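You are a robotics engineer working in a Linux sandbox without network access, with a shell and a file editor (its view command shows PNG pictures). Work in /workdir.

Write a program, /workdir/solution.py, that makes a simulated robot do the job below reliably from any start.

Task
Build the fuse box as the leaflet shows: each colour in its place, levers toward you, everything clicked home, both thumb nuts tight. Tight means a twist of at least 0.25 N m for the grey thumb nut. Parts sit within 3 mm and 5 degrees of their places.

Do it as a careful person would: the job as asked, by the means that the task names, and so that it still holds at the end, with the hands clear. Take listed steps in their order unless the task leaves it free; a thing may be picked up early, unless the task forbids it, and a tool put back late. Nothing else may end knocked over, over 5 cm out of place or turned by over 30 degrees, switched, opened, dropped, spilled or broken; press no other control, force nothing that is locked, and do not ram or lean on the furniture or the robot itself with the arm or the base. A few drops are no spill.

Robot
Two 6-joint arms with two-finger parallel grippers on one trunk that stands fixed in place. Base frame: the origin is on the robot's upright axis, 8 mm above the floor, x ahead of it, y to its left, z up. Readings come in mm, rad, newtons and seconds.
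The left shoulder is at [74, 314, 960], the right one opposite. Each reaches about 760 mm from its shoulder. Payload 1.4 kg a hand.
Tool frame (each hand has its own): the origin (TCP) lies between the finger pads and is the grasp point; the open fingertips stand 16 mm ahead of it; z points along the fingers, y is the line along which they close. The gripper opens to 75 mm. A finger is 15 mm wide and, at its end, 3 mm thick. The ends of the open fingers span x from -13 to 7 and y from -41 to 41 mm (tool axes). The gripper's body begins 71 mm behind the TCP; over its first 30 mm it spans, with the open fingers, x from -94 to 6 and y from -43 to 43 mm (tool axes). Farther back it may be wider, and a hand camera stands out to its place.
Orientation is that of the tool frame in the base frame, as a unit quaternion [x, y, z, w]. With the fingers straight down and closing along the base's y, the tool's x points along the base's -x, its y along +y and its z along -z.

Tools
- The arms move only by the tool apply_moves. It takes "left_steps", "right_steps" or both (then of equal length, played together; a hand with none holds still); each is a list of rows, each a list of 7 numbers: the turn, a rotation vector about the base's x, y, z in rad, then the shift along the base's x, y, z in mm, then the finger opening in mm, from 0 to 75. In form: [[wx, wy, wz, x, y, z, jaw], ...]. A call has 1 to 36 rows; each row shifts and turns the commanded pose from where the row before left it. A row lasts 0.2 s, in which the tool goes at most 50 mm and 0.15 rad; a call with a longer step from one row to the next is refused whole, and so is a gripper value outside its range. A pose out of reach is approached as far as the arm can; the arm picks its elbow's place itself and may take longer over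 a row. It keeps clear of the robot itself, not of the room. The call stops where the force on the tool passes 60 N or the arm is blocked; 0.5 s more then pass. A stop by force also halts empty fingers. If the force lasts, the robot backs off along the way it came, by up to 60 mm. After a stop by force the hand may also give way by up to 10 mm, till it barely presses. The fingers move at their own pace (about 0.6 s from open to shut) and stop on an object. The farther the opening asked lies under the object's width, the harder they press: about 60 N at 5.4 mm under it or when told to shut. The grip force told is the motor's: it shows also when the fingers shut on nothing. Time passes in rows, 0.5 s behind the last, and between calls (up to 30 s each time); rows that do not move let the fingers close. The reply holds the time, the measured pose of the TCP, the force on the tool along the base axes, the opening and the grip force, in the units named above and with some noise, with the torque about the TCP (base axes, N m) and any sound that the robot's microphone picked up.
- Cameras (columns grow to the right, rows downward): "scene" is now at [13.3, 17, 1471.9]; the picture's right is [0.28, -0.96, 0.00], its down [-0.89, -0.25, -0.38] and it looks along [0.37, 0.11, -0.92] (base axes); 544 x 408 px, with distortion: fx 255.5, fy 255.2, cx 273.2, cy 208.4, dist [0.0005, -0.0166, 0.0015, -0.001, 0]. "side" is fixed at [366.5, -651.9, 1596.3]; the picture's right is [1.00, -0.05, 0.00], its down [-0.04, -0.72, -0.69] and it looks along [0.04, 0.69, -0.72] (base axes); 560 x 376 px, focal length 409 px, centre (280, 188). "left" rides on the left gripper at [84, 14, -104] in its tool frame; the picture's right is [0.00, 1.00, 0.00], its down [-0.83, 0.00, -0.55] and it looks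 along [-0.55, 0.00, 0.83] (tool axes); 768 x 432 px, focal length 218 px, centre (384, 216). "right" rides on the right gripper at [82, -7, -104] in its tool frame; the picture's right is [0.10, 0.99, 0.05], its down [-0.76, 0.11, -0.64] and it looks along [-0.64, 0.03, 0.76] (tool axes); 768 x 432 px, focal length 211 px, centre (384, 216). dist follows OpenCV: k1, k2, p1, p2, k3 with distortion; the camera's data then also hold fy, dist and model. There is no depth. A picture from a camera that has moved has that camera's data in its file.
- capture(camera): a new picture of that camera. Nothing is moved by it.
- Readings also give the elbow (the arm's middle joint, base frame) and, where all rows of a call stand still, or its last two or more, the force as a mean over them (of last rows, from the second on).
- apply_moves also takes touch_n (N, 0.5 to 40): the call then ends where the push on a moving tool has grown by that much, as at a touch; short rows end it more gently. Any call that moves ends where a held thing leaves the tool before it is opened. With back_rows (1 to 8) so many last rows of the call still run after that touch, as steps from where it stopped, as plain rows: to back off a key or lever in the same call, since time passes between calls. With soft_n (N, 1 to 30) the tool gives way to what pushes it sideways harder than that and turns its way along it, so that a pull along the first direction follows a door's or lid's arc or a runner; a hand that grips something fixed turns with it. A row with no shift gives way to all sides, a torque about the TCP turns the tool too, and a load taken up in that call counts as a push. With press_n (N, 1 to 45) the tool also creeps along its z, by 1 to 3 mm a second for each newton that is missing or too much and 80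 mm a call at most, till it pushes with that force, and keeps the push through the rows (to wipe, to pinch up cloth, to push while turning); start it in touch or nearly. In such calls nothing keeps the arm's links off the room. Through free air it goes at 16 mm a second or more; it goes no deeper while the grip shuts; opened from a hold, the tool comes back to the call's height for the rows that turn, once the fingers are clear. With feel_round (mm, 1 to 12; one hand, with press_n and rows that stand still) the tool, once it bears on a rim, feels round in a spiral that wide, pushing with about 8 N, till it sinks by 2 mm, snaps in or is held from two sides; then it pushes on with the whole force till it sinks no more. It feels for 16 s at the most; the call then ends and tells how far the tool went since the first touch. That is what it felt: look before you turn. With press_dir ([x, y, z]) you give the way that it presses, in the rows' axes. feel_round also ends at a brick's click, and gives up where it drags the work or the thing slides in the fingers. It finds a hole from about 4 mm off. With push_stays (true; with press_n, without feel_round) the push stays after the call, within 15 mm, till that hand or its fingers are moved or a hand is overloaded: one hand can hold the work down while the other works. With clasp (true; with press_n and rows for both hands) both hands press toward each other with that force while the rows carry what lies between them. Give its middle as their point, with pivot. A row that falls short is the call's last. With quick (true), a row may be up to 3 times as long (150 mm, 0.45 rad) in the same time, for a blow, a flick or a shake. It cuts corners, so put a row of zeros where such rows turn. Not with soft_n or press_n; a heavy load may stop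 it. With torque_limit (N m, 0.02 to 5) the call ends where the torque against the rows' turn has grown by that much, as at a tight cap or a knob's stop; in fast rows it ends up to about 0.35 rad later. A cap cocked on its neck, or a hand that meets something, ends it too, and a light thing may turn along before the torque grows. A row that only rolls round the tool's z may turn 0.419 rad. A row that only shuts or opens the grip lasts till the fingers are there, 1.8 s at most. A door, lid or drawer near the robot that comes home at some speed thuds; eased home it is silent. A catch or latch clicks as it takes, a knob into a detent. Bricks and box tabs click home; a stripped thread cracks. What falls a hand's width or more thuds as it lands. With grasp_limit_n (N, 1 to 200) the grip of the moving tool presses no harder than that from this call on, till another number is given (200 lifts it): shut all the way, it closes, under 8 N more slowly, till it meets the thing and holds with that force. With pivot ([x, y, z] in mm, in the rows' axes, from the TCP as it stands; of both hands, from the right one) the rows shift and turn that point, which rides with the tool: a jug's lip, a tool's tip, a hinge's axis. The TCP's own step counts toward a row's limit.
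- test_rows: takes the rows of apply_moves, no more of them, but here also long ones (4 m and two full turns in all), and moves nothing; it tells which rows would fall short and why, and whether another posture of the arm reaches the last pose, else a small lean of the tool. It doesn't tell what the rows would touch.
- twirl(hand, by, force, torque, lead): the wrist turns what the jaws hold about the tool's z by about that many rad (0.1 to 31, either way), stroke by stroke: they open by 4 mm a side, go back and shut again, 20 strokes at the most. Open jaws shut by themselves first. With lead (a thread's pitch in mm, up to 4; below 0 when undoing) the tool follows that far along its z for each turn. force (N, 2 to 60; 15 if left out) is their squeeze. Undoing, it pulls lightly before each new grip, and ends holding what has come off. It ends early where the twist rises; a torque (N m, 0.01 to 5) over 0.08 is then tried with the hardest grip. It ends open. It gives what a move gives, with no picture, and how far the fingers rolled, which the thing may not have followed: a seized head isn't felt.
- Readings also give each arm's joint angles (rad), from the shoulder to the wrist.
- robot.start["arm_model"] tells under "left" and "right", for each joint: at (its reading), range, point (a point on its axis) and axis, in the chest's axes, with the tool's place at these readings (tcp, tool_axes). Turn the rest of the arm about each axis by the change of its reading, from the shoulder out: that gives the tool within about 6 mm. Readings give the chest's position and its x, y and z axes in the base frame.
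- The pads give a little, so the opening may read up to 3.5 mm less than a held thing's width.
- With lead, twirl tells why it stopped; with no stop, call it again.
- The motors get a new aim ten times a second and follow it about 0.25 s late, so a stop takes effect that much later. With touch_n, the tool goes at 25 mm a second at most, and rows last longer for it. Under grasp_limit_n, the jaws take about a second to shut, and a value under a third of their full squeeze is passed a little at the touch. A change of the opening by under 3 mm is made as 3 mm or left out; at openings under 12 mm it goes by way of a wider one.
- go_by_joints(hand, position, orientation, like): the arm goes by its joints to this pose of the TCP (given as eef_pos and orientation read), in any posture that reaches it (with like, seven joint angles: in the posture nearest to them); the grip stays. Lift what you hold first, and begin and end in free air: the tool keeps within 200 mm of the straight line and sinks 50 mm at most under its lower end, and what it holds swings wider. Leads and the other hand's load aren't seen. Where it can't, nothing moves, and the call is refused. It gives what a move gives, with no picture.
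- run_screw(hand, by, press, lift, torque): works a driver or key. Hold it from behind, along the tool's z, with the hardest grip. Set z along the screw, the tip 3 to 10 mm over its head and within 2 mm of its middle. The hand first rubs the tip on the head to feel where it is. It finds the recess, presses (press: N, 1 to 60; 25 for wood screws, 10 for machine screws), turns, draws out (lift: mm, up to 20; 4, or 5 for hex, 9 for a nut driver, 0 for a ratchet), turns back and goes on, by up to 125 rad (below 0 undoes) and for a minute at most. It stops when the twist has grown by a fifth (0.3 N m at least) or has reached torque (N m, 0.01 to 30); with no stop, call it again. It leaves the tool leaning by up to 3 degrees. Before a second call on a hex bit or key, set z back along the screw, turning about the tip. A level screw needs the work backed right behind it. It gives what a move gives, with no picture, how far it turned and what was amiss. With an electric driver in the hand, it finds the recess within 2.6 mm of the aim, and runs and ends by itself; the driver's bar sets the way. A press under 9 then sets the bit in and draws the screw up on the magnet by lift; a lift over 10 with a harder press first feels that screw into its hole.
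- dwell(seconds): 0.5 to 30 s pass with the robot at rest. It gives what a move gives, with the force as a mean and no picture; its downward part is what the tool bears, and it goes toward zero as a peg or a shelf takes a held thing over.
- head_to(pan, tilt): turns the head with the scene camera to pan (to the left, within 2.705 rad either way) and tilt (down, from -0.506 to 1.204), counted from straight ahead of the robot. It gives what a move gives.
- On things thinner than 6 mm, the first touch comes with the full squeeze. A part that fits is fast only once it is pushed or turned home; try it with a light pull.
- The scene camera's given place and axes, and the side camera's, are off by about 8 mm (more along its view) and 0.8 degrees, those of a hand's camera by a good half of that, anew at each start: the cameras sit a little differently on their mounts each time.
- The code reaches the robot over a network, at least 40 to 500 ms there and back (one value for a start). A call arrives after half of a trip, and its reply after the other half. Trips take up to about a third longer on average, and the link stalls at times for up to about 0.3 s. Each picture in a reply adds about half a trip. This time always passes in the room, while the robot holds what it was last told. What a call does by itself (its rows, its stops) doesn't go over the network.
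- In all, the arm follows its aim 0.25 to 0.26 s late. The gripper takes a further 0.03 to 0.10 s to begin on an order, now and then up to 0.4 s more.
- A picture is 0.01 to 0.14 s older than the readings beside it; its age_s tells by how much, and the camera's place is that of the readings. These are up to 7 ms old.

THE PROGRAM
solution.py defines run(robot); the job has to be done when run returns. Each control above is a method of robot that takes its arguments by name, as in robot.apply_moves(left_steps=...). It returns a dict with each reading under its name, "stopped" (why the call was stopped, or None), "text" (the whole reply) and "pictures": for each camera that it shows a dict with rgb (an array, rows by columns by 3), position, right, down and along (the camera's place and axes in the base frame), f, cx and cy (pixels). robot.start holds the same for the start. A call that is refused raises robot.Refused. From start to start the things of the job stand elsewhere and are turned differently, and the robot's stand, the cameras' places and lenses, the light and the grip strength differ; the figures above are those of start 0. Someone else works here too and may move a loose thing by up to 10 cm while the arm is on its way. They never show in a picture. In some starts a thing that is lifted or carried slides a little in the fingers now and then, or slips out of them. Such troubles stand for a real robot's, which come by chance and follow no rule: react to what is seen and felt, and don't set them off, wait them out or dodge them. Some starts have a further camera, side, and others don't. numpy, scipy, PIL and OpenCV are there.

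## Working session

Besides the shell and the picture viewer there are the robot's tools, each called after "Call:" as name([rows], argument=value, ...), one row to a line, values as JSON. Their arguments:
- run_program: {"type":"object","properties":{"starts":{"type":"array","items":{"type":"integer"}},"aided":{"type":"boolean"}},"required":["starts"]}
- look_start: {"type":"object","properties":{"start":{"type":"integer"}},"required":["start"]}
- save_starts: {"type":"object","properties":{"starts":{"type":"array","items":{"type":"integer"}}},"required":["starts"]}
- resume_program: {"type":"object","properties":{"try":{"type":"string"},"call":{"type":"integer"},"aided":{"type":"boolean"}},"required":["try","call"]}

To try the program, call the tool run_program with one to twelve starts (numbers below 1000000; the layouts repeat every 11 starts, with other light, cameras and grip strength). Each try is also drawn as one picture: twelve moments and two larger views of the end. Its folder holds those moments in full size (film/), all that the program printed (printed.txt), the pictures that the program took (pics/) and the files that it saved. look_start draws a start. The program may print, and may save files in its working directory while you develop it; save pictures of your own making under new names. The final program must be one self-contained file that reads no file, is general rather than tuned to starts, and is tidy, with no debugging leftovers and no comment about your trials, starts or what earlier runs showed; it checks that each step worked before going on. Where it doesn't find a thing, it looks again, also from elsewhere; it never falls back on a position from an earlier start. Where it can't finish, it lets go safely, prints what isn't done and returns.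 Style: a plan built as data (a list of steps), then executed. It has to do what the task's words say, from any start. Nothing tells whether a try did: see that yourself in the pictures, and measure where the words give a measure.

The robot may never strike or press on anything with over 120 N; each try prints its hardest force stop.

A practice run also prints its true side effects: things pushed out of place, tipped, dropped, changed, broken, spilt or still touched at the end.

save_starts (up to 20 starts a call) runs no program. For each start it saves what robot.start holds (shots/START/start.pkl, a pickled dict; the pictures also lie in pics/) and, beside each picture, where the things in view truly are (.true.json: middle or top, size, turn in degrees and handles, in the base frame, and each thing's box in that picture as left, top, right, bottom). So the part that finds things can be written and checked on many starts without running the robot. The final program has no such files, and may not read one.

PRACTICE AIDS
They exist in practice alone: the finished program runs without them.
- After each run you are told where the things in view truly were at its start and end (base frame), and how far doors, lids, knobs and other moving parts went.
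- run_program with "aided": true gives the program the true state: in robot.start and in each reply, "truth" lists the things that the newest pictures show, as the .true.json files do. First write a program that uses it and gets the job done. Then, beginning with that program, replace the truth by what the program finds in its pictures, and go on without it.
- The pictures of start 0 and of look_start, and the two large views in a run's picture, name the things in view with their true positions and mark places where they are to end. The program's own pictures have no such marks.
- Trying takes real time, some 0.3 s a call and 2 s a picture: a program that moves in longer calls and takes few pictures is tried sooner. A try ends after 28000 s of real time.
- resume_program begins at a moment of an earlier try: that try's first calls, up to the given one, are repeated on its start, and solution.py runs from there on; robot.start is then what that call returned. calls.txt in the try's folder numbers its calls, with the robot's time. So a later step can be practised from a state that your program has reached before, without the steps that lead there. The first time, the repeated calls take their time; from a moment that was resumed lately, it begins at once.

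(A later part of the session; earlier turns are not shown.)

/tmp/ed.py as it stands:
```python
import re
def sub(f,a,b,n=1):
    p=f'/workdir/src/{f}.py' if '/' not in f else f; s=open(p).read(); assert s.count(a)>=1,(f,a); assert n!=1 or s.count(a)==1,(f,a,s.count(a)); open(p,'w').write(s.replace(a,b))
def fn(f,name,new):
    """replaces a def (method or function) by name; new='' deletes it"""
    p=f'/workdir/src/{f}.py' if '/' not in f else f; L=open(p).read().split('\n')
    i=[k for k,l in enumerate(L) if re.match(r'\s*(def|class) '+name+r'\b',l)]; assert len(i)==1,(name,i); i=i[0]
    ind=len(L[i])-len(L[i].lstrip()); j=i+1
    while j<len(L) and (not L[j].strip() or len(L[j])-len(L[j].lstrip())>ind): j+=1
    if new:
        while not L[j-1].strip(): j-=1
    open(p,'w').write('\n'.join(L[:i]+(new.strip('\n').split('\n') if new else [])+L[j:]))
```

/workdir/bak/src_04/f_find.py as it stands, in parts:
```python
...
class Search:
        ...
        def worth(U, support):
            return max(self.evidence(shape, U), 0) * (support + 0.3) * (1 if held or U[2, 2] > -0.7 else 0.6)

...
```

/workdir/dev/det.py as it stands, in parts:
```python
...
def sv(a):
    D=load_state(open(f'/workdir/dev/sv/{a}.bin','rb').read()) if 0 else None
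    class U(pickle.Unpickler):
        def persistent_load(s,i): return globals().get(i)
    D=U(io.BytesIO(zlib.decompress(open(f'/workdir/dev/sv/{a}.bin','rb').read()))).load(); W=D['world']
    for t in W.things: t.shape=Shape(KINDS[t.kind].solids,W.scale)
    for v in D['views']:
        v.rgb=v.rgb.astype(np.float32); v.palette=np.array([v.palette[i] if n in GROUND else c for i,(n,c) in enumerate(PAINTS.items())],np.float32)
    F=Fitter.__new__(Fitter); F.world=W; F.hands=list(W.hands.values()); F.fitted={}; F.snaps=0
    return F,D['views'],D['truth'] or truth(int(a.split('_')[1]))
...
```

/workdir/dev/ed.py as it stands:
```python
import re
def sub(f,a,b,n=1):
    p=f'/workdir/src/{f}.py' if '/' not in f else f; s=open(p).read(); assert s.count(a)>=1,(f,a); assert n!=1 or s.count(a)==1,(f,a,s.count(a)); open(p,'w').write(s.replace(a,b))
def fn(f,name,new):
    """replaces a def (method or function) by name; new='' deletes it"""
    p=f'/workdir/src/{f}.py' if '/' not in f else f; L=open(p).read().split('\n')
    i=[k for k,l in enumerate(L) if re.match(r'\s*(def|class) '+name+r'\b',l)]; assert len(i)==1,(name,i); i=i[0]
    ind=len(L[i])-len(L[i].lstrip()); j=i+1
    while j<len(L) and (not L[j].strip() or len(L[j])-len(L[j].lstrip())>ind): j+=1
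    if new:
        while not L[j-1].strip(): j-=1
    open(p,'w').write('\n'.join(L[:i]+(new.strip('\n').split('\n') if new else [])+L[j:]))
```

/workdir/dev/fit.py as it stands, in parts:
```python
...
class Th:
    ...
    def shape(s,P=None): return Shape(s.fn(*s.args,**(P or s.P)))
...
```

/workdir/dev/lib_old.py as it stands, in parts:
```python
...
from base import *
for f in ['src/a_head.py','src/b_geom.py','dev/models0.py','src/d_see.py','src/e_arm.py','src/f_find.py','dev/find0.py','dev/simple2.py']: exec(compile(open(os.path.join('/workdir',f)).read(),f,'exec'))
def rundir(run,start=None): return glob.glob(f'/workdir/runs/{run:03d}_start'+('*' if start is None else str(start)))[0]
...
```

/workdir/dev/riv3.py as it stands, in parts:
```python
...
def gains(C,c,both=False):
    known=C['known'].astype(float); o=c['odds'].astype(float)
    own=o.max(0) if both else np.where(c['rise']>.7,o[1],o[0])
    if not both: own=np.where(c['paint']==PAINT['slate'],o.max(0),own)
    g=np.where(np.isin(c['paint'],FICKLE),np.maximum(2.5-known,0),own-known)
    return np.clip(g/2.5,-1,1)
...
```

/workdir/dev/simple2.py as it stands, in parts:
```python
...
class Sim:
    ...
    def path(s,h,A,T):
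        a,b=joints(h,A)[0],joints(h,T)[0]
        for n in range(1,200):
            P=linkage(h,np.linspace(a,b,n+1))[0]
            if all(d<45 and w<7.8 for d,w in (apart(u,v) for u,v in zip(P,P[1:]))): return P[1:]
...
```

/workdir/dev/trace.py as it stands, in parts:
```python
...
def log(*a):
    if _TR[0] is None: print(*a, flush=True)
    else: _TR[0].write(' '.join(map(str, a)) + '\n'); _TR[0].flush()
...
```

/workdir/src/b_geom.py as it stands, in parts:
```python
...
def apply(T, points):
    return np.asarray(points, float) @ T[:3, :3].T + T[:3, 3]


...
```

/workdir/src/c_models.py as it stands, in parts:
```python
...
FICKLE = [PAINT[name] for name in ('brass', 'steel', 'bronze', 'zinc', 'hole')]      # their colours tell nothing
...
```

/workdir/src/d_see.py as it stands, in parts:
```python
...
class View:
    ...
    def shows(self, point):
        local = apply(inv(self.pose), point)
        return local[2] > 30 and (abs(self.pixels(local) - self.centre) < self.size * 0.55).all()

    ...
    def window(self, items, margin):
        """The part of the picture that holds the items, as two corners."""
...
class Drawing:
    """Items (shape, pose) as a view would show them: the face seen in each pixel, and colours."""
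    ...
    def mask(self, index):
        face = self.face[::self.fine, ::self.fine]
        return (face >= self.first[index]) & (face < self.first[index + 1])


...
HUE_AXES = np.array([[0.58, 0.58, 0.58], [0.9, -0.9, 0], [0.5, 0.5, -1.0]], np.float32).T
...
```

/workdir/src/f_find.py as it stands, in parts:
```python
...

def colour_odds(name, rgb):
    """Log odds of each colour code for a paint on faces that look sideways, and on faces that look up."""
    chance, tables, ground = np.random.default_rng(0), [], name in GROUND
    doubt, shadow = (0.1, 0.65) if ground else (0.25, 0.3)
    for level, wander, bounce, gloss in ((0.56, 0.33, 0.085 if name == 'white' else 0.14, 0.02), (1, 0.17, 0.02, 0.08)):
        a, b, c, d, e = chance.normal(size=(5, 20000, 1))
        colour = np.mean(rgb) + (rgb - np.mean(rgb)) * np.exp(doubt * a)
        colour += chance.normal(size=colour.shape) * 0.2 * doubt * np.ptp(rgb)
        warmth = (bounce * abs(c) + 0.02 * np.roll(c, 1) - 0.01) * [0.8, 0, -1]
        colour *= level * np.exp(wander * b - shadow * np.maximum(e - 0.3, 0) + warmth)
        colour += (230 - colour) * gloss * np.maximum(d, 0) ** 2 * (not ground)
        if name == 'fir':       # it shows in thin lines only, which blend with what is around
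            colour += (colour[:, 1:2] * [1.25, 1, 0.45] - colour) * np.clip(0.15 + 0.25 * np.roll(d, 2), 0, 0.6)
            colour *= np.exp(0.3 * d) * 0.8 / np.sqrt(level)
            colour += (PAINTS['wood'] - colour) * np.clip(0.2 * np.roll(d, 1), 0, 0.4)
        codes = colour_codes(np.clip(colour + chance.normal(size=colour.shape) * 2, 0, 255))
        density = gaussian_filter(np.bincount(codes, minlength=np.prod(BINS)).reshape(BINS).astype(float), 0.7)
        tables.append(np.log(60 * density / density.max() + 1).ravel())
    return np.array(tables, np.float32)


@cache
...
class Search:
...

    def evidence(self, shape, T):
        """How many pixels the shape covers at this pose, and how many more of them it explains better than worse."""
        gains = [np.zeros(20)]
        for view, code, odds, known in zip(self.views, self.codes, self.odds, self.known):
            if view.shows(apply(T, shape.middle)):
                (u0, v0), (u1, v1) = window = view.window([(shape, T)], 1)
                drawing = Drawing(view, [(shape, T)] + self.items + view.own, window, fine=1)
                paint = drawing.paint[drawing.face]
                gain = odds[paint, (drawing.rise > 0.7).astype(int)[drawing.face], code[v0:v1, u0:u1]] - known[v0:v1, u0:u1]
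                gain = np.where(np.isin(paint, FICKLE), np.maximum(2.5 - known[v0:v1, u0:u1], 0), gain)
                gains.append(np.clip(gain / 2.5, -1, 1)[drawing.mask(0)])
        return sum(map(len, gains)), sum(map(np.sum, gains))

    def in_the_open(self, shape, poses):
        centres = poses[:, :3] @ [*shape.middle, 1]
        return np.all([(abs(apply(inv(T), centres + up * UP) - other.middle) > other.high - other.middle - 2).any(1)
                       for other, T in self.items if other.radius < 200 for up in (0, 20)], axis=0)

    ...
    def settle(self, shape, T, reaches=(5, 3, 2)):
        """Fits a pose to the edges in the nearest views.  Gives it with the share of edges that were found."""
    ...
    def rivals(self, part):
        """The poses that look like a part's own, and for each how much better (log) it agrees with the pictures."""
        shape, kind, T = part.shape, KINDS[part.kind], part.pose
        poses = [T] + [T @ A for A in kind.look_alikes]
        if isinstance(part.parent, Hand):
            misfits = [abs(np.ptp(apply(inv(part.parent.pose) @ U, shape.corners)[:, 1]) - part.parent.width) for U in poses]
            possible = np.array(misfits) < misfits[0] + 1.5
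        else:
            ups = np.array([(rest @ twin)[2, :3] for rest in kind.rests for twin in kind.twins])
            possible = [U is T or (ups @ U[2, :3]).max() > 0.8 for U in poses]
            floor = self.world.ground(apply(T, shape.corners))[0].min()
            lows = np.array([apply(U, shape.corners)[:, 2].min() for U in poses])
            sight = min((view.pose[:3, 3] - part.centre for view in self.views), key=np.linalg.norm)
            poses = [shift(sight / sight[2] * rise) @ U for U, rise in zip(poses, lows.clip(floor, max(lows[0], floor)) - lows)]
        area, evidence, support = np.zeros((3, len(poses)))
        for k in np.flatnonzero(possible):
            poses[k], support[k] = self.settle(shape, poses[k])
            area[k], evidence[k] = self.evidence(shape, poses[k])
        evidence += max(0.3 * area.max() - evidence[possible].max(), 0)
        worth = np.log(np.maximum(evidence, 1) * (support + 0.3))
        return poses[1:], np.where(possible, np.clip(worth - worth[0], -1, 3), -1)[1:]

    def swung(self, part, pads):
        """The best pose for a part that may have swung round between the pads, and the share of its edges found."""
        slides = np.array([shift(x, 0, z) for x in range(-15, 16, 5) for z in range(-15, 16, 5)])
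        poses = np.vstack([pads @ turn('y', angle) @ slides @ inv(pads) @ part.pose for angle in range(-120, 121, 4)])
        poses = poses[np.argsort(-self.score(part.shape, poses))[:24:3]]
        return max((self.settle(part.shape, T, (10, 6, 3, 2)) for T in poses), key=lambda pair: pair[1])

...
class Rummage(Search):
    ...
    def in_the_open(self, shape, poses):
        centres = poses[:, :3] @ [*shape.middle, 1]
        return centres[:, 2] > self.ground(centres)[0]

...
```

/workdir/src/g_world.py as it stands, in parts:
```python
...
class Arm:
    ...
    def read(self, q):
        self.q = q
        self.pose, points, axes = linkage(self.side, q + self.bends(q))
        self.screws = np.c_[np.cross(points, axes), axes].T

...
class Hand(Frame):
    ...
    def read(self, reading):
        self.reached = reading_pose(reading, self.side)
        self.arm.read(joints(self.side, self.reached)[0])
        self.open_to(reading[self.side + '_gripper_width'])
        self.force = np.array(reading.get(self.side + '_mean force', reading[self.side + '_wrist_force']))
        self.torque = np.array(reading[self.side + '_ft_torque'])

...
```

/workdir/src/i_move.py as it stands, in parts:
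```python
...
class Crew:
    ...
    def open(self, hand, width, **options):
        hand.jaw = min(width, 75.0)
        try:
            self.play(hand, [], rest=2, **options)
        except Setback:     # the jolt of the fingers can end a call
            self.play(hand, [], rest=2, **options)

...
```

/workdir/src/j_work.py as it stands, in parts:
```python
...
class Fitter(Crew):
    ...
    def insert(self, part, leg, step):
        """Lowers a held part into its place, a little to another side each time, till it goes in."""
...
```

```bash
cd /workdir; cat > /tmp/e.py <<'EOF'
import sys; sys.path.insert(0,'/workdir/dev')
from ed import *
s=open('src/f_find.py').read()
a=s.index('    def evidence(self'); b=s.index('    def in_the_open(self')
s=s[:a]+'''    def agreement(self, shape, poses):
        """How well the pictures agree with drawings of the shape at poses in one spot: by colours, and by fine detail."""
        (gains, areas, products, powers), power = np.zeros((4, len(poses))), 0
        for view, code, odds, known in zip(self.views, self.codes, self.odds, self.known):
            if not view.shows(apply(poses[0], shape.middle)):
                continue
            (u0, v0), (u1, v1) = window = view.window([(shape, T) for T in poses], 4)
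            drawings = [Drawing(view, [(shape, T)] + self.items + view.own, window) for T in poses]
            region = cv2.dilate(np.uint8([drawing.mask(0) for drawing in drawings]).max(0), np.ones((5, 5))) > 0
            seen, code, known = detail(view.rgb[v0:v1, u0:u1])[region], code[v0:v1, u0:u1], known[v0:v1, u0:u1]
            power += np.vdot(seen, seen)
            for k, drawing in enumerate(drawings):
                face, drawn = drawing.face[::2, ::2], detail(drawing.rgb)[region]
                gain = odds[drawing.paint[face], (drawing.rise > 0.7).astype(int)[face], code] - known
                gain = np.where(np.isin(drawing.paint[face], FICKLE), np.maximum(2.5 - known, 0), gain)[drawing.mask(0)]
                gains[k] += np.clip(gain / 2.5, -1, 1).sum()
                areas[k] += len(gain)
                products[k] += np.vdot(drawn, seen)
                powers[k] += np.vdot(drawn, drawn)
        return 1.4 * gains / (areas.max() + 20) + products / np.sqrt(powers * power + 1e-6)

'''+s[b:]
a=s.index('        area, evidence, support = np.zeros'); b=s.index('    def swung(self')
s=s[:a]+'''        poses, worth = np.array(poses), np.full(len(poses), -np.inf)
        for k in np.flatnonzero(possible):
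            poses[k], worth[k] = self.settle(shape, poses[k])
        worth[possible] += self.agreement(shape, poses[possible])
        return poses[1:], np.maximum(worth[1:] - worth[0], -1)

'''+s[b:]
s=s.replace('and for each how much better (log) it agrees with the pictures','and for each how much better it agrees with the pictures')
s=s.replace('''def colour_odds(name, rgb):''','''def detail(rgb):
    tones = np.log(rgb + 25) @ HUE_AXES
    return cv2.GaussianBlur(tones, (0, 0), 0.8) - cv2.GaussianBlur(tones, (0, 0), 2.5)


def colour_odds(name, rgb):''')
s=s.replace('''        tables.append(np.log(60 * density / density.max() + 1).ravel())
''','''        tables.append(np.log(60 * density / density.max() + 1).ravel())
    if name == 'slate':     # it mirrors what is over it, which may be a dark hand
        tables[1] = np.maximum(tables[1], tables[0] - 0.5)
''')
open('src/f_find.py','w').write(s)
EOF
python3 /tmp/e.py; cat dev/det.py; cat dev/ckpt.py | head -50; ls runs/026_start36 | head -20
```

```text
TN={'cover':'fuse box cover','red':'twenty','blue':'sixteen','yellow':'ten amp','green':'two amp','orange':'night','switch':'residual','blue busbar':'blue comb','brown busbar':'brown comb','earth bar':'green earth','grommet':'cable grommet','strip':'xx','nut':'xx'}
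def sv(a):
    D=load_state(open(f'/workdir/dev/sv/{a}.bin','rb').read()) if 0 else None
    class U(pickle.Unpickler):
        def persistent_load(s,i): return globals().get(i)
    D=U(io.BytesIO(zlib.decompress(open(f'/workdir/dev/sv/{a}.bin','rb').read()))).load(); W=D['world']
    for t in W.things: t.shape=Shape(KINDS[t.kind].solids,W.scale)
    for v in D['views']:
        v.rgb=v.rgb.astype(np.float32); v.palette=np.array([v.palette[i] if n in GROUND else c for i,(n,c) in enumerate(PAINTS.items())],np.float32)
    F=Fitter.__new__(Fitter); F.world=W; F.hands=list(W.hands.values()); F.fitted={}; F.snaps=0
    return F,D['views'],D['truth'] or truth(int(a.split('_')[1]))
def svs(): return sorted((os.path.basename(f)[:-4] for f in glob.glob('/workdir/dev/sv/*_*.bin')),key=lambda a:tuple(map(int,a.split('_')))[::-1])
def judge(part,tr):
    if part.rel is None: return 'MISSING'
    d=sorted([(np.linalg.norm((q['centre']-part.centre)[:2]),q['tilt']) for q in tr if q['name'].startswith(TN[part.kind])]+[(999,0)])[0]
    tilt=np.degrees(np.arccos(np.clip(part.pose[2,2],-1,1)))
    if part.kind=='grommet' and tilt>135: tilt=180-tilt
    return f'd{d[0]:.0f} tilt{tilt:.0f}/{d[1]:.0f}' if 15<d[0]<999 or abs(tilt-d[1])>10 else ''
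def detect(a):
    F,V,tr=sv(a); t=time.time(); F.spot(Search(V,F.world),F.world.parts); tr=aligned(F,tr)
    print(a,f'{time.time()-t:.0f}s',[(p.kind,judge(p,tr)) for p in F.world.parts if judge(p,tr)],flush=True)
    open(f'/workdir/dev/sv/{a}.ck','wb').write(dump_state(F))
def pmap(f,xs):
    import multiprocessing as mp
    ps=[mp.get_context('fork').Process(target=lambda k:[f(x) for x in xs[k::2]],args=(k,)) for k in (0,1)]
    [p.start() for p in ps]; [p.join() for p in ps]
def closeups(F,V,part,T=None,n=3,size=200,model=True):
    W=F.world; T=part.pose if T is None else T; c=apply(T,part.shape.middle); U=[]; ims=[]
    for v in V:
        if v.shows(c):
            lo,hi=v.window([(part.shape,T)],6); m=(lo+hi)//2; r=min(max(hi-lo)//2,214); m=np.clip(m,r,v.size-r)
            d=Drawing(v,[(part.shape,T)]+W.items([part])+v.own,(m-r,m+r)); U.append((-d.mask(0).sum(),len(U),v,d))
    for _,_,v,d in sorted(U)[:n]:
        h,w=d.rgb.shape[:2]; x,y=d.low
        ims+=[cv2.resize(np.clip(a,0,255).astype(np.uint8)[::-1,::-1],(size,size),interpolation=cv2.INTER_CUBIC) for a in (v.rgb[y:y+h,x:x+w]*1.15,d.rgb*1.15)[:1+model]]
    return ims
def svck(a):
    F,V,tr=sv(a); return load_state(open(f'/workdir/dev/sv/{a}.ck','rb').read()),V,tr
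def aligned(F,tr):
    d=[min((q['centre']-p.centre for q in tr if q['name'].startswith(TN[p.kind])),key=np.linalg.norm) for p in F.world.parts if p.rel is not None and TN[p.kind]!='xx']
    return [dict(q,centre=q['centre']-np.median(d,axis=0)) for q in tr]
def redetect(a,kinds):
    F,V,tr=svck(a); tr=aligned(F,tr); P=[p for p in F.world.parts if p.kind in kinds]; t=time.time()
    for p in P: p.rel=None
    F.spot(Search(V,F.world),P); print(a,f'{time.time()-t:.0f}s',[(p.kind,judge(p,tr)) for p in F.world.parts if judge(p,tr)],flush=True)
def alike(a,kinds):
    F,V,tr=svck(a); W=F.world; tr=aligned(F,tr); S=Search(V,W); out=[]
    for p in W.parts:
        if p.kind not in kinds or p.rel is None: continue
        S.explain(W.items([p])); K=KINDS[p.kind]; r=[]
        for A in [np.eye(4)]+K.look_alikes:
            T=p.pose@A
            if max(T[2,:3]@R[2,:3]*k for R in K.rests for k in (1,)for tw in K.twins for R in [R@tw])<.8: continue
            T=raised(T,apply(p.pose,p.shape.corners)[:,2].min()-apply(T,p.shape.corners)[:,2].min())
            T,u=S.settle(p.shape,T); r.append(f"{np.degrees(np.arccos(T[2,2])):.0f}:{S.merit(p.shape,K.rests,T[None])[0]:.2f}/{u:.2f}/{S.evidence(p.shape,T):.0f}")
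        out.append(f"{p.kind[:9]} {judge(p,tr)} "+' '.join(r))
    print(a,' | '.join(out).replace('0.','.'),flush=True)
def detect(a):
    F,V,tr=sv(a); t=time.time(); S=Search(V,F.world); F.spot(S,F.world.parts); tr=aligned(F,tr); t=time.time()-t; low=[]
    for p in F.world.parts:
        if p.rel is not None:
            S.explain(F.world.items([p])); T,u=S.settle(p.shape,p.pose,(2,)); m=S.merit(p.shape,KINDS[p.kind].rests,T[None])[0]
            if m+2*u<.65: low.append(f'{p.kind} {m:.2f}/{u:.2f}')
    print(a,f'{t:.0f}s',[(p.kind,judge(p,tr)) for p in F.world.parts if judge(p,tr)],low,flush=True)
    open(f'/workdir/dev/sv/{a}.ck','wb').write(dump_state(F))

import pickle, io, zlib, base64, traceback
class _P(pickle.Pickler):
    def persistent_id(s, o):
        if isinstance(o, type) and globals().get(o.__name__) is o and o is not Rotation: return o.__name__
        if type(o).__name__ in ('Rec', 'Mock'): return 'ROBOT'
def dump_state(F):
    b = io.BytesIO(); _P(b).dump(F); return zlib.compress(b.getvalue(), 1)
def load_state(data, robot=None):
    class U(pickle.Unpickler):
        def persistent_load(s, i): return robot if i == 'ROBOT' else globals()[i]
    F = U(io.BytesIO(zlib.decompress(data))).load()
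    for t in F.world.things: t.shape = Shape(KINDS[t.kind].solids, F.world.scale)
    F.world.trunk = Shape(trunk_model())
    for t in F.world.things:
        if not hasattr(t, 'doubts'): t.doubts = np.array([-.2]); t.grip_width = t.parent.width if isinstance(t.parent, Hand) else None
    F.fitted = {p: min((s for s in PLAN if s.kind == o.kind), key=lambda s: np.linalg.norm(np.subtract(s.place, o.place))) for p, o in F.fitted.items()}
    return F
calls.txt
ck0041_pick.bin
ck0041_survey.bin
ck0052_fit.bin
ck0076_pick.bin
ck0089_fit.bin
ck0113_pick.bin
ck0124_hand_over.bin
ck0143_fit.bin
ck0170_pick.bin
ck0187_lay.bin
ck0204_pick.bin
ck0215_pick.bin
ck0229_fit.bin
ck0260_pick.bin
ck0272_fit.bin
ck0316_pick.bin
ck0329_fit.bin
ck0363_fit.bin
ck0402_pick.bin
```

```bash
cd /workdir; sed -n '/^def restore/,/^def [a-q]/p' dev/lib.py; ls dev; cat src/g_world.py
```

```text
def restore(F,e):
    """sets a checkpointed crew to the estimates of a capture entry; gives hand and view"""
    W=F.world; h=W.hands[e['kw']['camera']]
    v=View(decode(e['r']['pictures'][h.side])); v.develop(h.gain,h.palette); v.pose=e['cam']
    for s,(T,w) in e['hands'].items():
        H=W.hands[s]; H.open_to(w); H.rel=inv(H.arm.pose)@T
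    for t,(k,T,n,u,_) in zip(W.known(),e['things']):
        assert t.kind==k; t.rel=inv(t.parent.pose)@T if t.parent else T; t.shown,t.support=n,u
    v.own=W.moving_items()
    return h,v
ba.py
base.py
build.py
bundle.py
c9_0.pkl
c9_1.pkl
c9_10.pkl
c9_2.pkl
c9_3.pkl
c9_4.pkl
c9_5.pkl
c9_6.pkl
c9_7.pkl
c9_8.pkl
c9_9.pkl
cache9.py
cal.pkl
cal2.pkl
cal9.py
ckpt.py
col1.pkl
col10.pkl
col3.pkl
col4.pkl
col6.pkl
col7.pkl
col9.py
comp.py
comp2.py
data8.py
det.py
det8.py
det9.py
ed.py
f9_0.pkl
f9_1.pkl
f9_10.pkl
f9_2.pkl
f9_3.pkl
f9_4.pkl
f9_5.pkl
f9_6.pkl
f9_7.pkl
f9_8.pkl
f9_9.pkl
far.py
find0.py
fit.py
fit8.py
found1.pkl
found10.pkl
found3.pkl
found4.pkl
found6.pkl
found7.pkl
init8.py
kin.py
lib.py
lib_old.py
mk.sh
mock.py
models0.py
ms.sh
nuts.py
params.pkl
presses.py
q.py
rec.py
refit.py
rf11_4.pkl
rf11_9.pkl
rf12_4.pkl
rf12_7.pkl
riv.py
riv2.py
riv3.py
runmock.py
simple.py
simple2.py
st1.pkl
st10.pkl
st3.pkl
st4.pkl
st6.pkl
st7.pkl
sv
sv.py
tail.py
tr.sh
trace.py
tune.py


# --------------------------------------------------------------------------------------------
# What is where: one Kalman filter over the arms' errors and the poses of all things
# --------------------------------------------------------------------------------------------

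STATES = 1 + 6 * 32     # the kit's scale, then blocks of six numbers


def spread(mm, degrees, level=1.0):
    """Six standard deviations.  A small `level` is for a thing that stays flat on what bears it."""
    return np.array([mm, mm, mm * level, degrees * DEG * level, degrees * DEG * level, degrees * DEG])


class Frame:
    """An uncertain pose, kept relative to whatever carries it."""

    def __init__(self, slot, parent=None, rel=None):
        self.slot, self.parent, self.rel = slot, parent, rel

    @property
    def pose(self):
        return self.parent.pose @ self.rel if self.parent else self.rel

    def motion(self):
        """How each state moves this frame."""
        J = self.parent.motion() if self.parent else np.zeros((6, STATES))
        J[:, self.slot] += screws(self.pose)
        return J

    def correct(self, change):
        if self.rel is not None:
            self.rel = self.rel @ twist(change[self.slot])


class Thing(Frame):
    """A frame with a shape.  `shown` edge points were looked for last, and the share `support` found."""

    def __init__(self, slot, kind, shape):
        super().__init__(slot)
        self.kind, self.shape, self.shown, self.support = kind, shape, 0, 0.0
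        self.last_place = self.grasp = self.hold = self.grip_width = None
        self.doubts = np.zeros(1)       # the log odds of each look-alike of its pose

    @property
    def centre(self):
        return apply(self.pose, self.shape.middle)

    @property
    def seen(self):
        return self.shown >= 12 and self.support >= 0.16


class Arm:
    """An arm whose joints truly stand off their readings, by an offset and by sagging."""

    def __init__(self, slot, side):
        self.slot, self.side = slot, side
        self.errors = np.r_[np.zeros(6), 0, 0.08, 0, 0.32, 0.15, 0] * DEG
        self.q = self.pose = self.screws = None

    def bends(self, q):
        return self.errors[:6] + self.errors[6:] * torques(self.side, q)

    def read(self, q):
        self.q = q
        self.pose, points, axes = linkage(self.side, q + self.bends(q))
        self.screws = np.c_[np.cross(points, axes), axes].T

    def motion(self):
        J = np.zeros((6, STATES))
        J[:, self.slot] = np.c_[self.screws, self.screws * torques(self.side, self.q)]
        return J

    def correct(self, change):
        self.errors = self.errors + change[self.slot]
        self.read(self.q)


class Hand(Frame):
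    """The true tool frame of an arm, with its camera and its fingers."""

    def __init__(self, world, side, start):
        super().__init__(world.claim(), Arm(world.claim(12), side), np.eye(4))
        self.side, self.arm, self.width = side, self.parent, None
        self.mount = inv(reading_pose(start, side)) @ View(start['pictures'][side]).told
        self.camera = Frame(world.claim(), self, self.mount)
        self.fingers = Thing(world.claim(), 'fingers', None)
        self.fingers.parent, self.fingers.rel = self, np.eye(4)
        self.gain, self.palette = np.ones(3, np.float32), np.array(list(PAINTS.values()), np.float32)
        self.read(start)
        self.looked_from, self.aim, self.jaw = self.arm.q, self.reached, 75.0

    def read(self, reading):
        self.reached = reading_pose(reading, self.side)
        self.arm.read(joints(self.side, self.reached)[0])
        self.open_to(reading[self.side + '_gripper_width'])
        self.force = np.array(reading.get(self.side + '_mean force', reading[self.side + '_wrist_force']))
        self.torque = np.array(reading[self.side + '_ft_torque'])

    def open_to(self, width):
        if self.width is None or abs(width - self.width) > 0.05:
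            self.width = width
            self.fingers.shape, self.palm = Shape(fingers_model(width, range(3))), Shape(palm_model(width))

    def reach(self, T):
        """The joint readings that put the tool truly at these poses, and the margin of reach."""
        if T.ndim > 2:
            return joints(self.side, T, self.arm.bends(STRETCHED))
        T = T @ inv(self.rel)
        return joints(self.side, T, self.arm.bends(joints(self.side, T, self.arm.bends(self.arm.q))[0]))

    def items(self):
        return [(self.fingers.shape, self.pose), (self.palm, self.pose)]


def reading_pose(reading, side):
    return pose(Rotation.from_quat(reading[side + '_orientation']).as_matrix(), reading[side + '_eef_pos'])


class World:
    def __init__(self, start):
        self.scale, self.cov, self.claimed = 1.0, np.zeros((STATES, STATES)), 1
        self.hands = {side: Hand(self, side, start) for side in SIDES}
        self.chance = np.random.default_rng(0)
        self.table, self.trunk = Shape(table_model()), Shape(trunk_model())
        self.leaflet, self.leaflet_rel = Shape(leaflet_model(230, 'unknown')), shift(-45, 238, TABLE_Z)
        self.things = [Thing(self.claim(), name, Shape(kind.solids))
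                       for name, kind in KINDS.items() for _ in range(kind.count)]
        self.board, self.base, *self.parts = self.things

    def claim(self, count=6):
        self.claimed += count
        return slice(self.claimed - count, self.claimed)

    def doubt(self):
        """Keeps the estimates of the arms, the board and the base, but trusts them no more than at first."""
        deviations = np.zeros(STATES)
        deviations[0] = 0.03
        for hand in self.hands.values():
            deviations[hand.arm.slot] = np.array([2, 1, 1, 2.5, 2, 2.5, 0, 0.04, 0.08, 0.1, 0.3, 0]) * DEG
            deviations[hand.camera.slot] = spread(3.5, 0.5)
        deviations[self.board.slot] = spread(20, 3) * [1, 1, 0.6, 0, 0, 1]
        deviations[self.base.slot] = spread(1.5, 1, 0.05)
        self.cov = np.diag(deviations ** 2)

    def known(self):
        return [thing for thing in self.things if thing.rel is not None]

    def kit_shapes(self):
        return [self.base.shape, self.board.shape, self.table]

    def scenery(self):
        return [(self.trunk, np.eye(4)), (self.table, self.board.pose), (self.leaflet, self.board.pose @ self.leaflet_rel)]

    def held_by(self, hand):
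        return next((part for part in self.known() if part.parent is hand), None)

    def items(self, without=()):
        """What stands and lies about, as shapes with poses."""
        resting = [thing for thing in self.known() if thing not in without and not isinstance(thing.parent, Hand)]
        return [(thing.shape, thing.pose) for thing in resting] + self.scenery()

    def moving_items(self):
        held = [part for part in self.known() if isinstance(part.parent, Hand)]
        return [(part.shape, part.pose) for part in held] + [item for hand in self.hands.values() for item in hand.items()]

    def relief(self, without=(), extra=()):
        return Relief([*self.items(without), *extra], self.board.pose @ turn('z', rotvec(self.base.rel)[2] / DEG))

    def ground(self, points):
        """The height of the board or table under points, and whether they are over the open table."""
        x, y, _ = apply(inv(self.board.pose), points).T / self.scale
        on_board = (abs(x) < BOARD_X) & (y > BOARD_Y[0]) & (y < BOARD_Y[1])
        level = self.board.pose[2, 3] + np.where(on_board, BOARD_Z * self.scale, TABLE_Z)
        return level, (x > -620) & (x < 560) & (points[..., 0] > 200) & (y < np.where(abs(x + 45) < 245, 255, 330))

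    def put(self, thing, T, parent, deviations, about=None):
        """Gives a thing a new pose and carrier."""
        thing.parent, thing.rel = parent, inv(parent.pose) @ T if parent else T
        self.cov[thing.slot] = self.cov[:, thing.slot] = 0
        self.loosen(thing, deviations, about)

    def lose(self, thing):
        thing.last_place = thing.centre
        thing.parent = thing.rel = None
        self.cov[thing.slot] = self.cov[:, thing.slot] = 0

    def loosen(self, frame, deviations, about=None):
        """Allows for a motion along and about the axes of `about` (by default upright, at its centre)."""
        A = screws(inv(frame.pose) @ (shift(frame.centre) if about is None else about)) * deviations
        self.cov[frame.slot, frame.slot] += A @ A.T

    def fade(self, frame, usual, keep, play, about=None):
        """Keeps only a share of what is known of how a frame stands off its usual pose, within its play."""
        frame.rel = nudge(usual, keep * gap(usual, frame.rel))
        self.cov[frame.slot] *= keep
        self.cov[:, frame.slot] *= keep
        self.loosen(frame, play * np.sqrt(1 - keep ** 2), about)

    def relative_motion(self, frame, other):
        return screws(inv(frame.pose)) @ (frame.motion() - other.motion())

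    def correct(self, change):
        for hand in self.hands.values():
            for frame in (hand.arm, hand, hand.camera):
                frame.correct(change)
        for thing in self.things:
            thing.correct(change)
        if change[0]:
            self.scale *= 1 + change[0]
            for thing in self.things:
                thing.shape = Shape(KINDS[thing.kind].solids, self.scale)

    def fix_scale(self):
        self.cov -= np.outer(self.cov[0], self.cov[0]) / self.cov[0, 0]
        self.cov[0] = self.cov[:, 0] = 0

    def enter(self, hand, view):
        """Puts the hand where it took the view.  What is unexplained of its pose fades as it moves."""
        hand.arm.read(joints(hand.side, view.told @ inv(hand.mount))[0])
        for each in self.hands.values():
            keep = 0.95 * np.exp(-np.linalg.norm(each.arm.q - each.looked_from) / 0.6)
            self.fade(each, np.eye(4), keep, spread(0.6, 0.2), each.pose @ shift(WRIST))
            each.looked_from = each.arm.q
        view.pose = hand.camera.pose

    def assume(self, hand, thing, T):
        """Shifts the estimates so that the hand's camera has the thing about where T appears now."""
        J = self.relative_motion(thing, hand.camera)
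        S = J @ self.cov @ J.T + np.diag(spread(3, 3, 5) ** 2)
        self.correct(self.cov @ J.T @ np.linalg.solve(S, gap(np.eye(4), inv(thing.pose) @ T)))

    def catch_up(self, hand, view, thing):
        """Follows a thing that has slid, on what bears it or between the fingers.  Tells whether it has."""
        others = [item for item in self.items() + self.moving_items() if item[0] is not thing.shape]
        if isinstance(thing.parent, Hand):
            slide = min(10, 0.25 * thing.shape.radius)
            about, steps = thing.parent.pose @ shift(PAD_MIDDLE), np.array([slide, 0, slide, 0, 25 * DEG, 0])
        else:
            about, steps = shift(thing.centre), np.array([16, 16, 0, 0, 0, 14 / thing.shape.radius])

        def edges(T, reach):
            item = thing.shape, T
            return Edges(Drawing(view, [item] + others, view.window([item], 8)), 0, reach)

        def fitted(T, rounds):
            for size, reach in rounds:
                found = edges(T, reach)
                if len(found.points) < 20:
                    return T, 0.0, 0
                T = T @ twist(found.likeliest(T, (screws(inv(T) @ about) * steps * size)[:, steps > 0]))
            A, found = screws(inv(T) @ about) * spread(1.2, 1.2), edges(T, 3)
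            return T, adjust([[found]], [T], np.zeros(6), A @ A.T)[2][0], len(found.points)

        near, stayed, before = fitted(thing.pose, [(0.12, 4)])
        far, slid, after = fitted(thing.pose, [(1, 28), (0.3, 10)])
        if slid < max(1.15 * stayed + 0.02, 0.22) or slid * after < 1.1 * stayed * before or max(apart(near, far)) < 1.5:
            return False
        thing.rel = inv(thing.parent.pose) @ far
        self.loosen(thing, steps * 0.15, about)
        return True

    def observe(self, hand, view):
        """Fits everything that the view shows to its edges, and corrects the estimates by that."""
        moved, things = np.zeros(STATES), [hand.fingers] + self.known()
        others = [(hand.palm, hand.pose)] + self.scenery()
        others += [item for other in self.hands.values() if other is not hand for item in other.items()]
        for limit in (12, 10, 8, 6, 4, 3):
            view.pose, others[0] = hand.camera.pose, (hand.palm, hand.pose)
            drawing = Drawing(view, [(thing.shape, thing.pose) for thing in things] + others)
            sights = {thing: self._sight(hand, thing, drawing, i, limit) for i, thing in enumerate(things)}
            used = [thing for thing in things if thing.shown >= 12]
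            while used:
                J = np.vstack([sights[thing][0] for thing in used])
                S = J @ self.cov @ J.T + np.diag(np.tile(spread(0.2, 0.15) ** 2, len(used)))
                x, information, support = adjust([[sights[t][1]] for t in used], [t.pose for t in used], -J @ moved, S)
                for thing, share in zip(used, support):
                    thing.support = share
                if all(thing.seen for thing in used) or abs(x).max() > 8:
                    break
                used = [thing for thing in used if thing.seen]
            if not used:
                self.correct(-moved)
                break
            change = self.cov @ J.T @ np.linalg.solve(S, x + J @ moved) - moved
            self.correct(change)
            moved += change
            if abs(x.reshape(-1, 6) * [1, 1, 1, 50, 50, 50]).max() < 1.2:
                break
        if used:
            gain = J.T @ information @ np.linalg.solve(np.eye(len(S)) + S @ information, J)
            self.cov -= self.cov @ (gain + gain.T) / 2 @ self.cov
        view.pose, view.own = hand.camera.pose, self.moving_items()

    def _sight(self, hand, thing, drawing, index, limit):
        """How the states move a thing in the picture, and its edges, sought as far off as it may be."""
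        J = self.relative_motion(thing, hand.camera)
        eye = apply(inv(thing.pose), drawing.view.pose[:3, 3])
        if thing is not hand.fingers:
            J[:3, 0] = eye
        variance = np.diag(J @ self.cov @ J.T)
        doubt = np.sqrt(variance[:3].max() + variance[3:].max() * min(thing.shape.radius, 150) ** 2)
        edges = Edges(drawing, index, int(np.clip(2 + 2.5 * doubt * drawing.view.f / np.linalg.norm(eye), 3, limit)))
        thing.shown, thing.support = len(edges.points), 0.0
        return J, edges
```

```bash
cd /workdir; cat dev/sv.py; ls dev/sv; cat dev/mk.sh; cat /tmp/all.sh
```

```text
"""caches calibrated surveys: python3 dev/sv.py run start"""
exec(open('/workdir/dev/lib.py').read())
class Replay:
    def __init__(s,L):
        s.start=dict(L[0]['r'],pictures={c:decode(p) for c,p in L[0]['r']['pictures'].items()}); s.caps={}; last=None
        for e in L[1:60]:
            if 'left_eef_pos' in e['r']: last=e['r']
            if e['name']=='capture': s.caps.setdefault(e['kw']['camera'],[]).append((e,last))
    def capture(s,camera):
        e,last=s.caps[camera].pop(0)
        if last:
            for h in s.F.hands: h.read(last)
        return dict(pictures={camera:decode(e['r']['pictures'][camera])})
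    def head_to(s,**k): pass
class Done(Exception): pass
class Off(Fitter):
    def play(s,*a,**k): pass
    def go_before(s,*a,**k): pass
    def park(s,*a,**k): pass
    def tour(s,hand): return super().tour(hand)[:len(s.robot.caps.get(hand.side,[]))]
    def spot(s,search,parts): s.views=search.views; raise Done
for a in sys.argv[1:]:
    run,st=map(int,a.split('_')); L=loadlog(run,st); R=Replay(L); F=Off(R); R.F=F
    print(a,{k:len(v) for k,v in R.caps.items()},end=' ')
    try: F.survey()
    except Done: pass
    truth=[]
    for e in L[:42]:
        for t in e['r'].get('truth',[]):
            if not any(t['name']==u['name'] and np.linalg.norm(np.subtract(t['centre'],u['centre']))<10 for u in truth): truth.append(t)
    for v in F.views: v.rgb=v.rgb.astype(np.float16)
    open(f'/workdir/dev/sv/{a}.bin','wb').write(dump_state(dict(world=F.world,views=F.views,truth=truth))); print(len(truth),round(F.world.scale,3),flush=True)
10_4.bin
10_4.ck
11_4.bin
11_4.ck
11_9.bin
11_9.ck
12_4.bin
12_4.ck
12_7.bin
12_7.ck
13_2.bin
13_2.ck
13_6.bin
13_6.ck
13_8.bin
13_8.ck
14_2.bin
14_2.ck
14_8.bin
14_8.ck
15_1.ck
17_0.ck
17_3.ck
9_10.bin
9_10.ck
9_4.bin
9_4.ck
9_5.bin
9_5.ck
9_7.bin
9_7.ck
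9_9.bin
9_9.ck
#!/bin/bash
# mk.sh first last svs... : mock in two processes
export OMP_NUM_THREADS=1; a=$1; b=$2; shift; shift
printf '%s\n' "$@" | xargs -P2 -I{} sh -c "timeout 1500 python3 /workdir/dev/runmock.py $a $b {} > /tmp/m_{}.txt 2>&1"
for s in "$@"; do grep -hv -e "^   off" -e "^nut \[" -e "^final" /tmp/m_$s.txt | sed 's/^\[0\] //' | cut -c1-150 | uniq | tail -${N:-20}; done
N=200 /workdir/dev/mk.sh 0 19 17_0 15_1 14_2 17_3 12_4 9_5 13_6 12_7 14_8 11_9 9_10 > /tmp/all.txt 2>&1
```

```bash
cd /workdir; df -h . | tail -1; export OMP_NUM_THREADS=1; (python3 dev/sv.py 26_34 26_35 26_36 26_38 25_33 25_37 & python3 dev/sv.py 26_39 26_42 26_52 25_41 25_43; wait) 2>&1 | tail -12; (./q "pmap(detect,'26_34 26_35 26_36 26_38 25_33 25_37 26_39 26_42 26_52 25_41 25_43'.split())" > /tmp/det.txt 2>&1 &)
```

```text
/dev/vda        252G  9.3G   72G  12% /
26_34 {'scene': 1, 'left': 14, 'right': 9} 16 1.024
26_39 {'scene': 1, 'left': 10, 'right': 15} 16 1.029
26_35 {'scene': 1, 'left': 9, 'right': 14} 16 1.023
26_42 {'scene': 1, 'left': 14, 'right': 10} 16 0.968
26_36 {'scene': 1, 'left': 10, 'right': 15} 16 0.972
26_52 {'scene': 1, 'left': 14, 'right': 9} 16 1.02
26_38 {'scene': 1, 'left': 11, 'right': 15} 16 0.957
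25_41 {'scene': 1, 'left': 14, 'right': 9} 16 1.016
25_33 {'scene': 1, 'left': 14, 'right': 9} 16 1.001
25_43 {'scene': 1, 'left': 14, 'right': 9} 16 1.023
25_37 {'scene': 1, 'left': 14, 'right': 9} 16 0.983
```

```bash
cd /workdir; ./q "
L=loadlog(26,36); calls(L,949,974); "
```

```text
949 r 22 [-245.6, -384.1, 130.6]  -> [223.9, -523.2, 971.0] F [1, -2, 0] w 14.6 
950 l 25 [420.5, -468.3, -160.5]  -> [686.5, 57.4, 810.9] F [-10, 3, 1] w 34.1 
951 cap l  base 0.16
952 l 4 [5.8, 2.6, -6.2]  -> [693.7, 60.5, 804.3] F [-11, 4, 1] w 34.1 
953 l 2 [-1.1, 0.2, -1.5]  -> [692.4, 60.0, 802.0] F [-4, 2, 1] w 34.1 
954 l 2 [0.0, 0.6, 0.5]  -> [691.8, 60.8, 801.2] F [-3, 1, 0] w 34.1 
955 l 2 [0.6, -0.1, 1.3]  -> [692.0, 61.4, 800.1] F [-3, 2, -1] w 34.1 
956 l 2 [0.4, -0.6, 2.3]  -> [693.4, 60.0, 806.1] F [-6, 3, 1] w 34.1 
957 l 2 [-0.9, 0.6, -3.1]  -> [691.4, 61.7, 800.6] F [2, -2, 1] w 34.1 
958 l 2 [0.9, -0.9, 1.8]  -> [692.5, 60.0, 802.8] F [1, -1, -1] w 34.1 
959 l 2 [-0.1, 0.6, -0.2]  -> [692.1, 60.8, 801.2] F [6, -2, -1] w 34.1 
960 cap l  base 0.30
961 l 2 [1.2, 1.0, 2.8]  -> [694.3, 61.3, 806.8] F [-4, 2, 0] w 34.1 
962 l 2 [-1.1, 0.4, -2.3]  -> [692.3, 61.6, 802.7] F [5, -2, 0] w 34.1 
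963 l 2 [0.7, 0.1, 1.4]  -> [694.4, 62.2, 806.6] F [-5, 2, -1] w 34.1 
964 l 2 [-1.2, -0.4, -2.1]  -> [691.2, 62.0, 801.3] F [5, -3, -2] w 34.1 
965 l 2 [1.7, -0.2, 2.7]  -> [694.8, 61.1, 807.8] F [9, -4, -2] w 34.1 
966 l 2 [-1.5, 0.6, -3.2]  -> [692.3, 62.9, 800.9] F [4, -1, -1] w 34.1 
967 l 2 [0.7, -1.0, 3.0]  -> [694.3, 61.4, 806.1] F [-5, 2, 1] w 34.1 
968 l 2 [-1.1, 0.3, -1.6]  -> [691.9, 61.3, 802.2] F [6, -2, -1] w 34.1 
969 l 4 [0.3, -0.1, -18.0]  -> [692.4, 61.9, 785.8] F [5, -2, 0] w 34.1 
970 cap l  base 0.28
971 l 2 [0.9, -0.4, 0.6]  -> [694.3, 61.6, 787.8] F [-5, 4, 2] w 34.1 
972 l 2 [-0.9, -0.5, -1.6]  -> [692.5, 60.8, 784.9] F [6, -2, 1] w 34.1 
973 l 2 [0.7, 0.3, 1.1]  -> [694.3, 61.3, 788.0] F [7, -2, -1] w 34.1 
974 l 6 [26.2, 38.1, 24.4]  -> [719.1, 99.3, 809.1] F [0, 0, 0] w 34.1 
```

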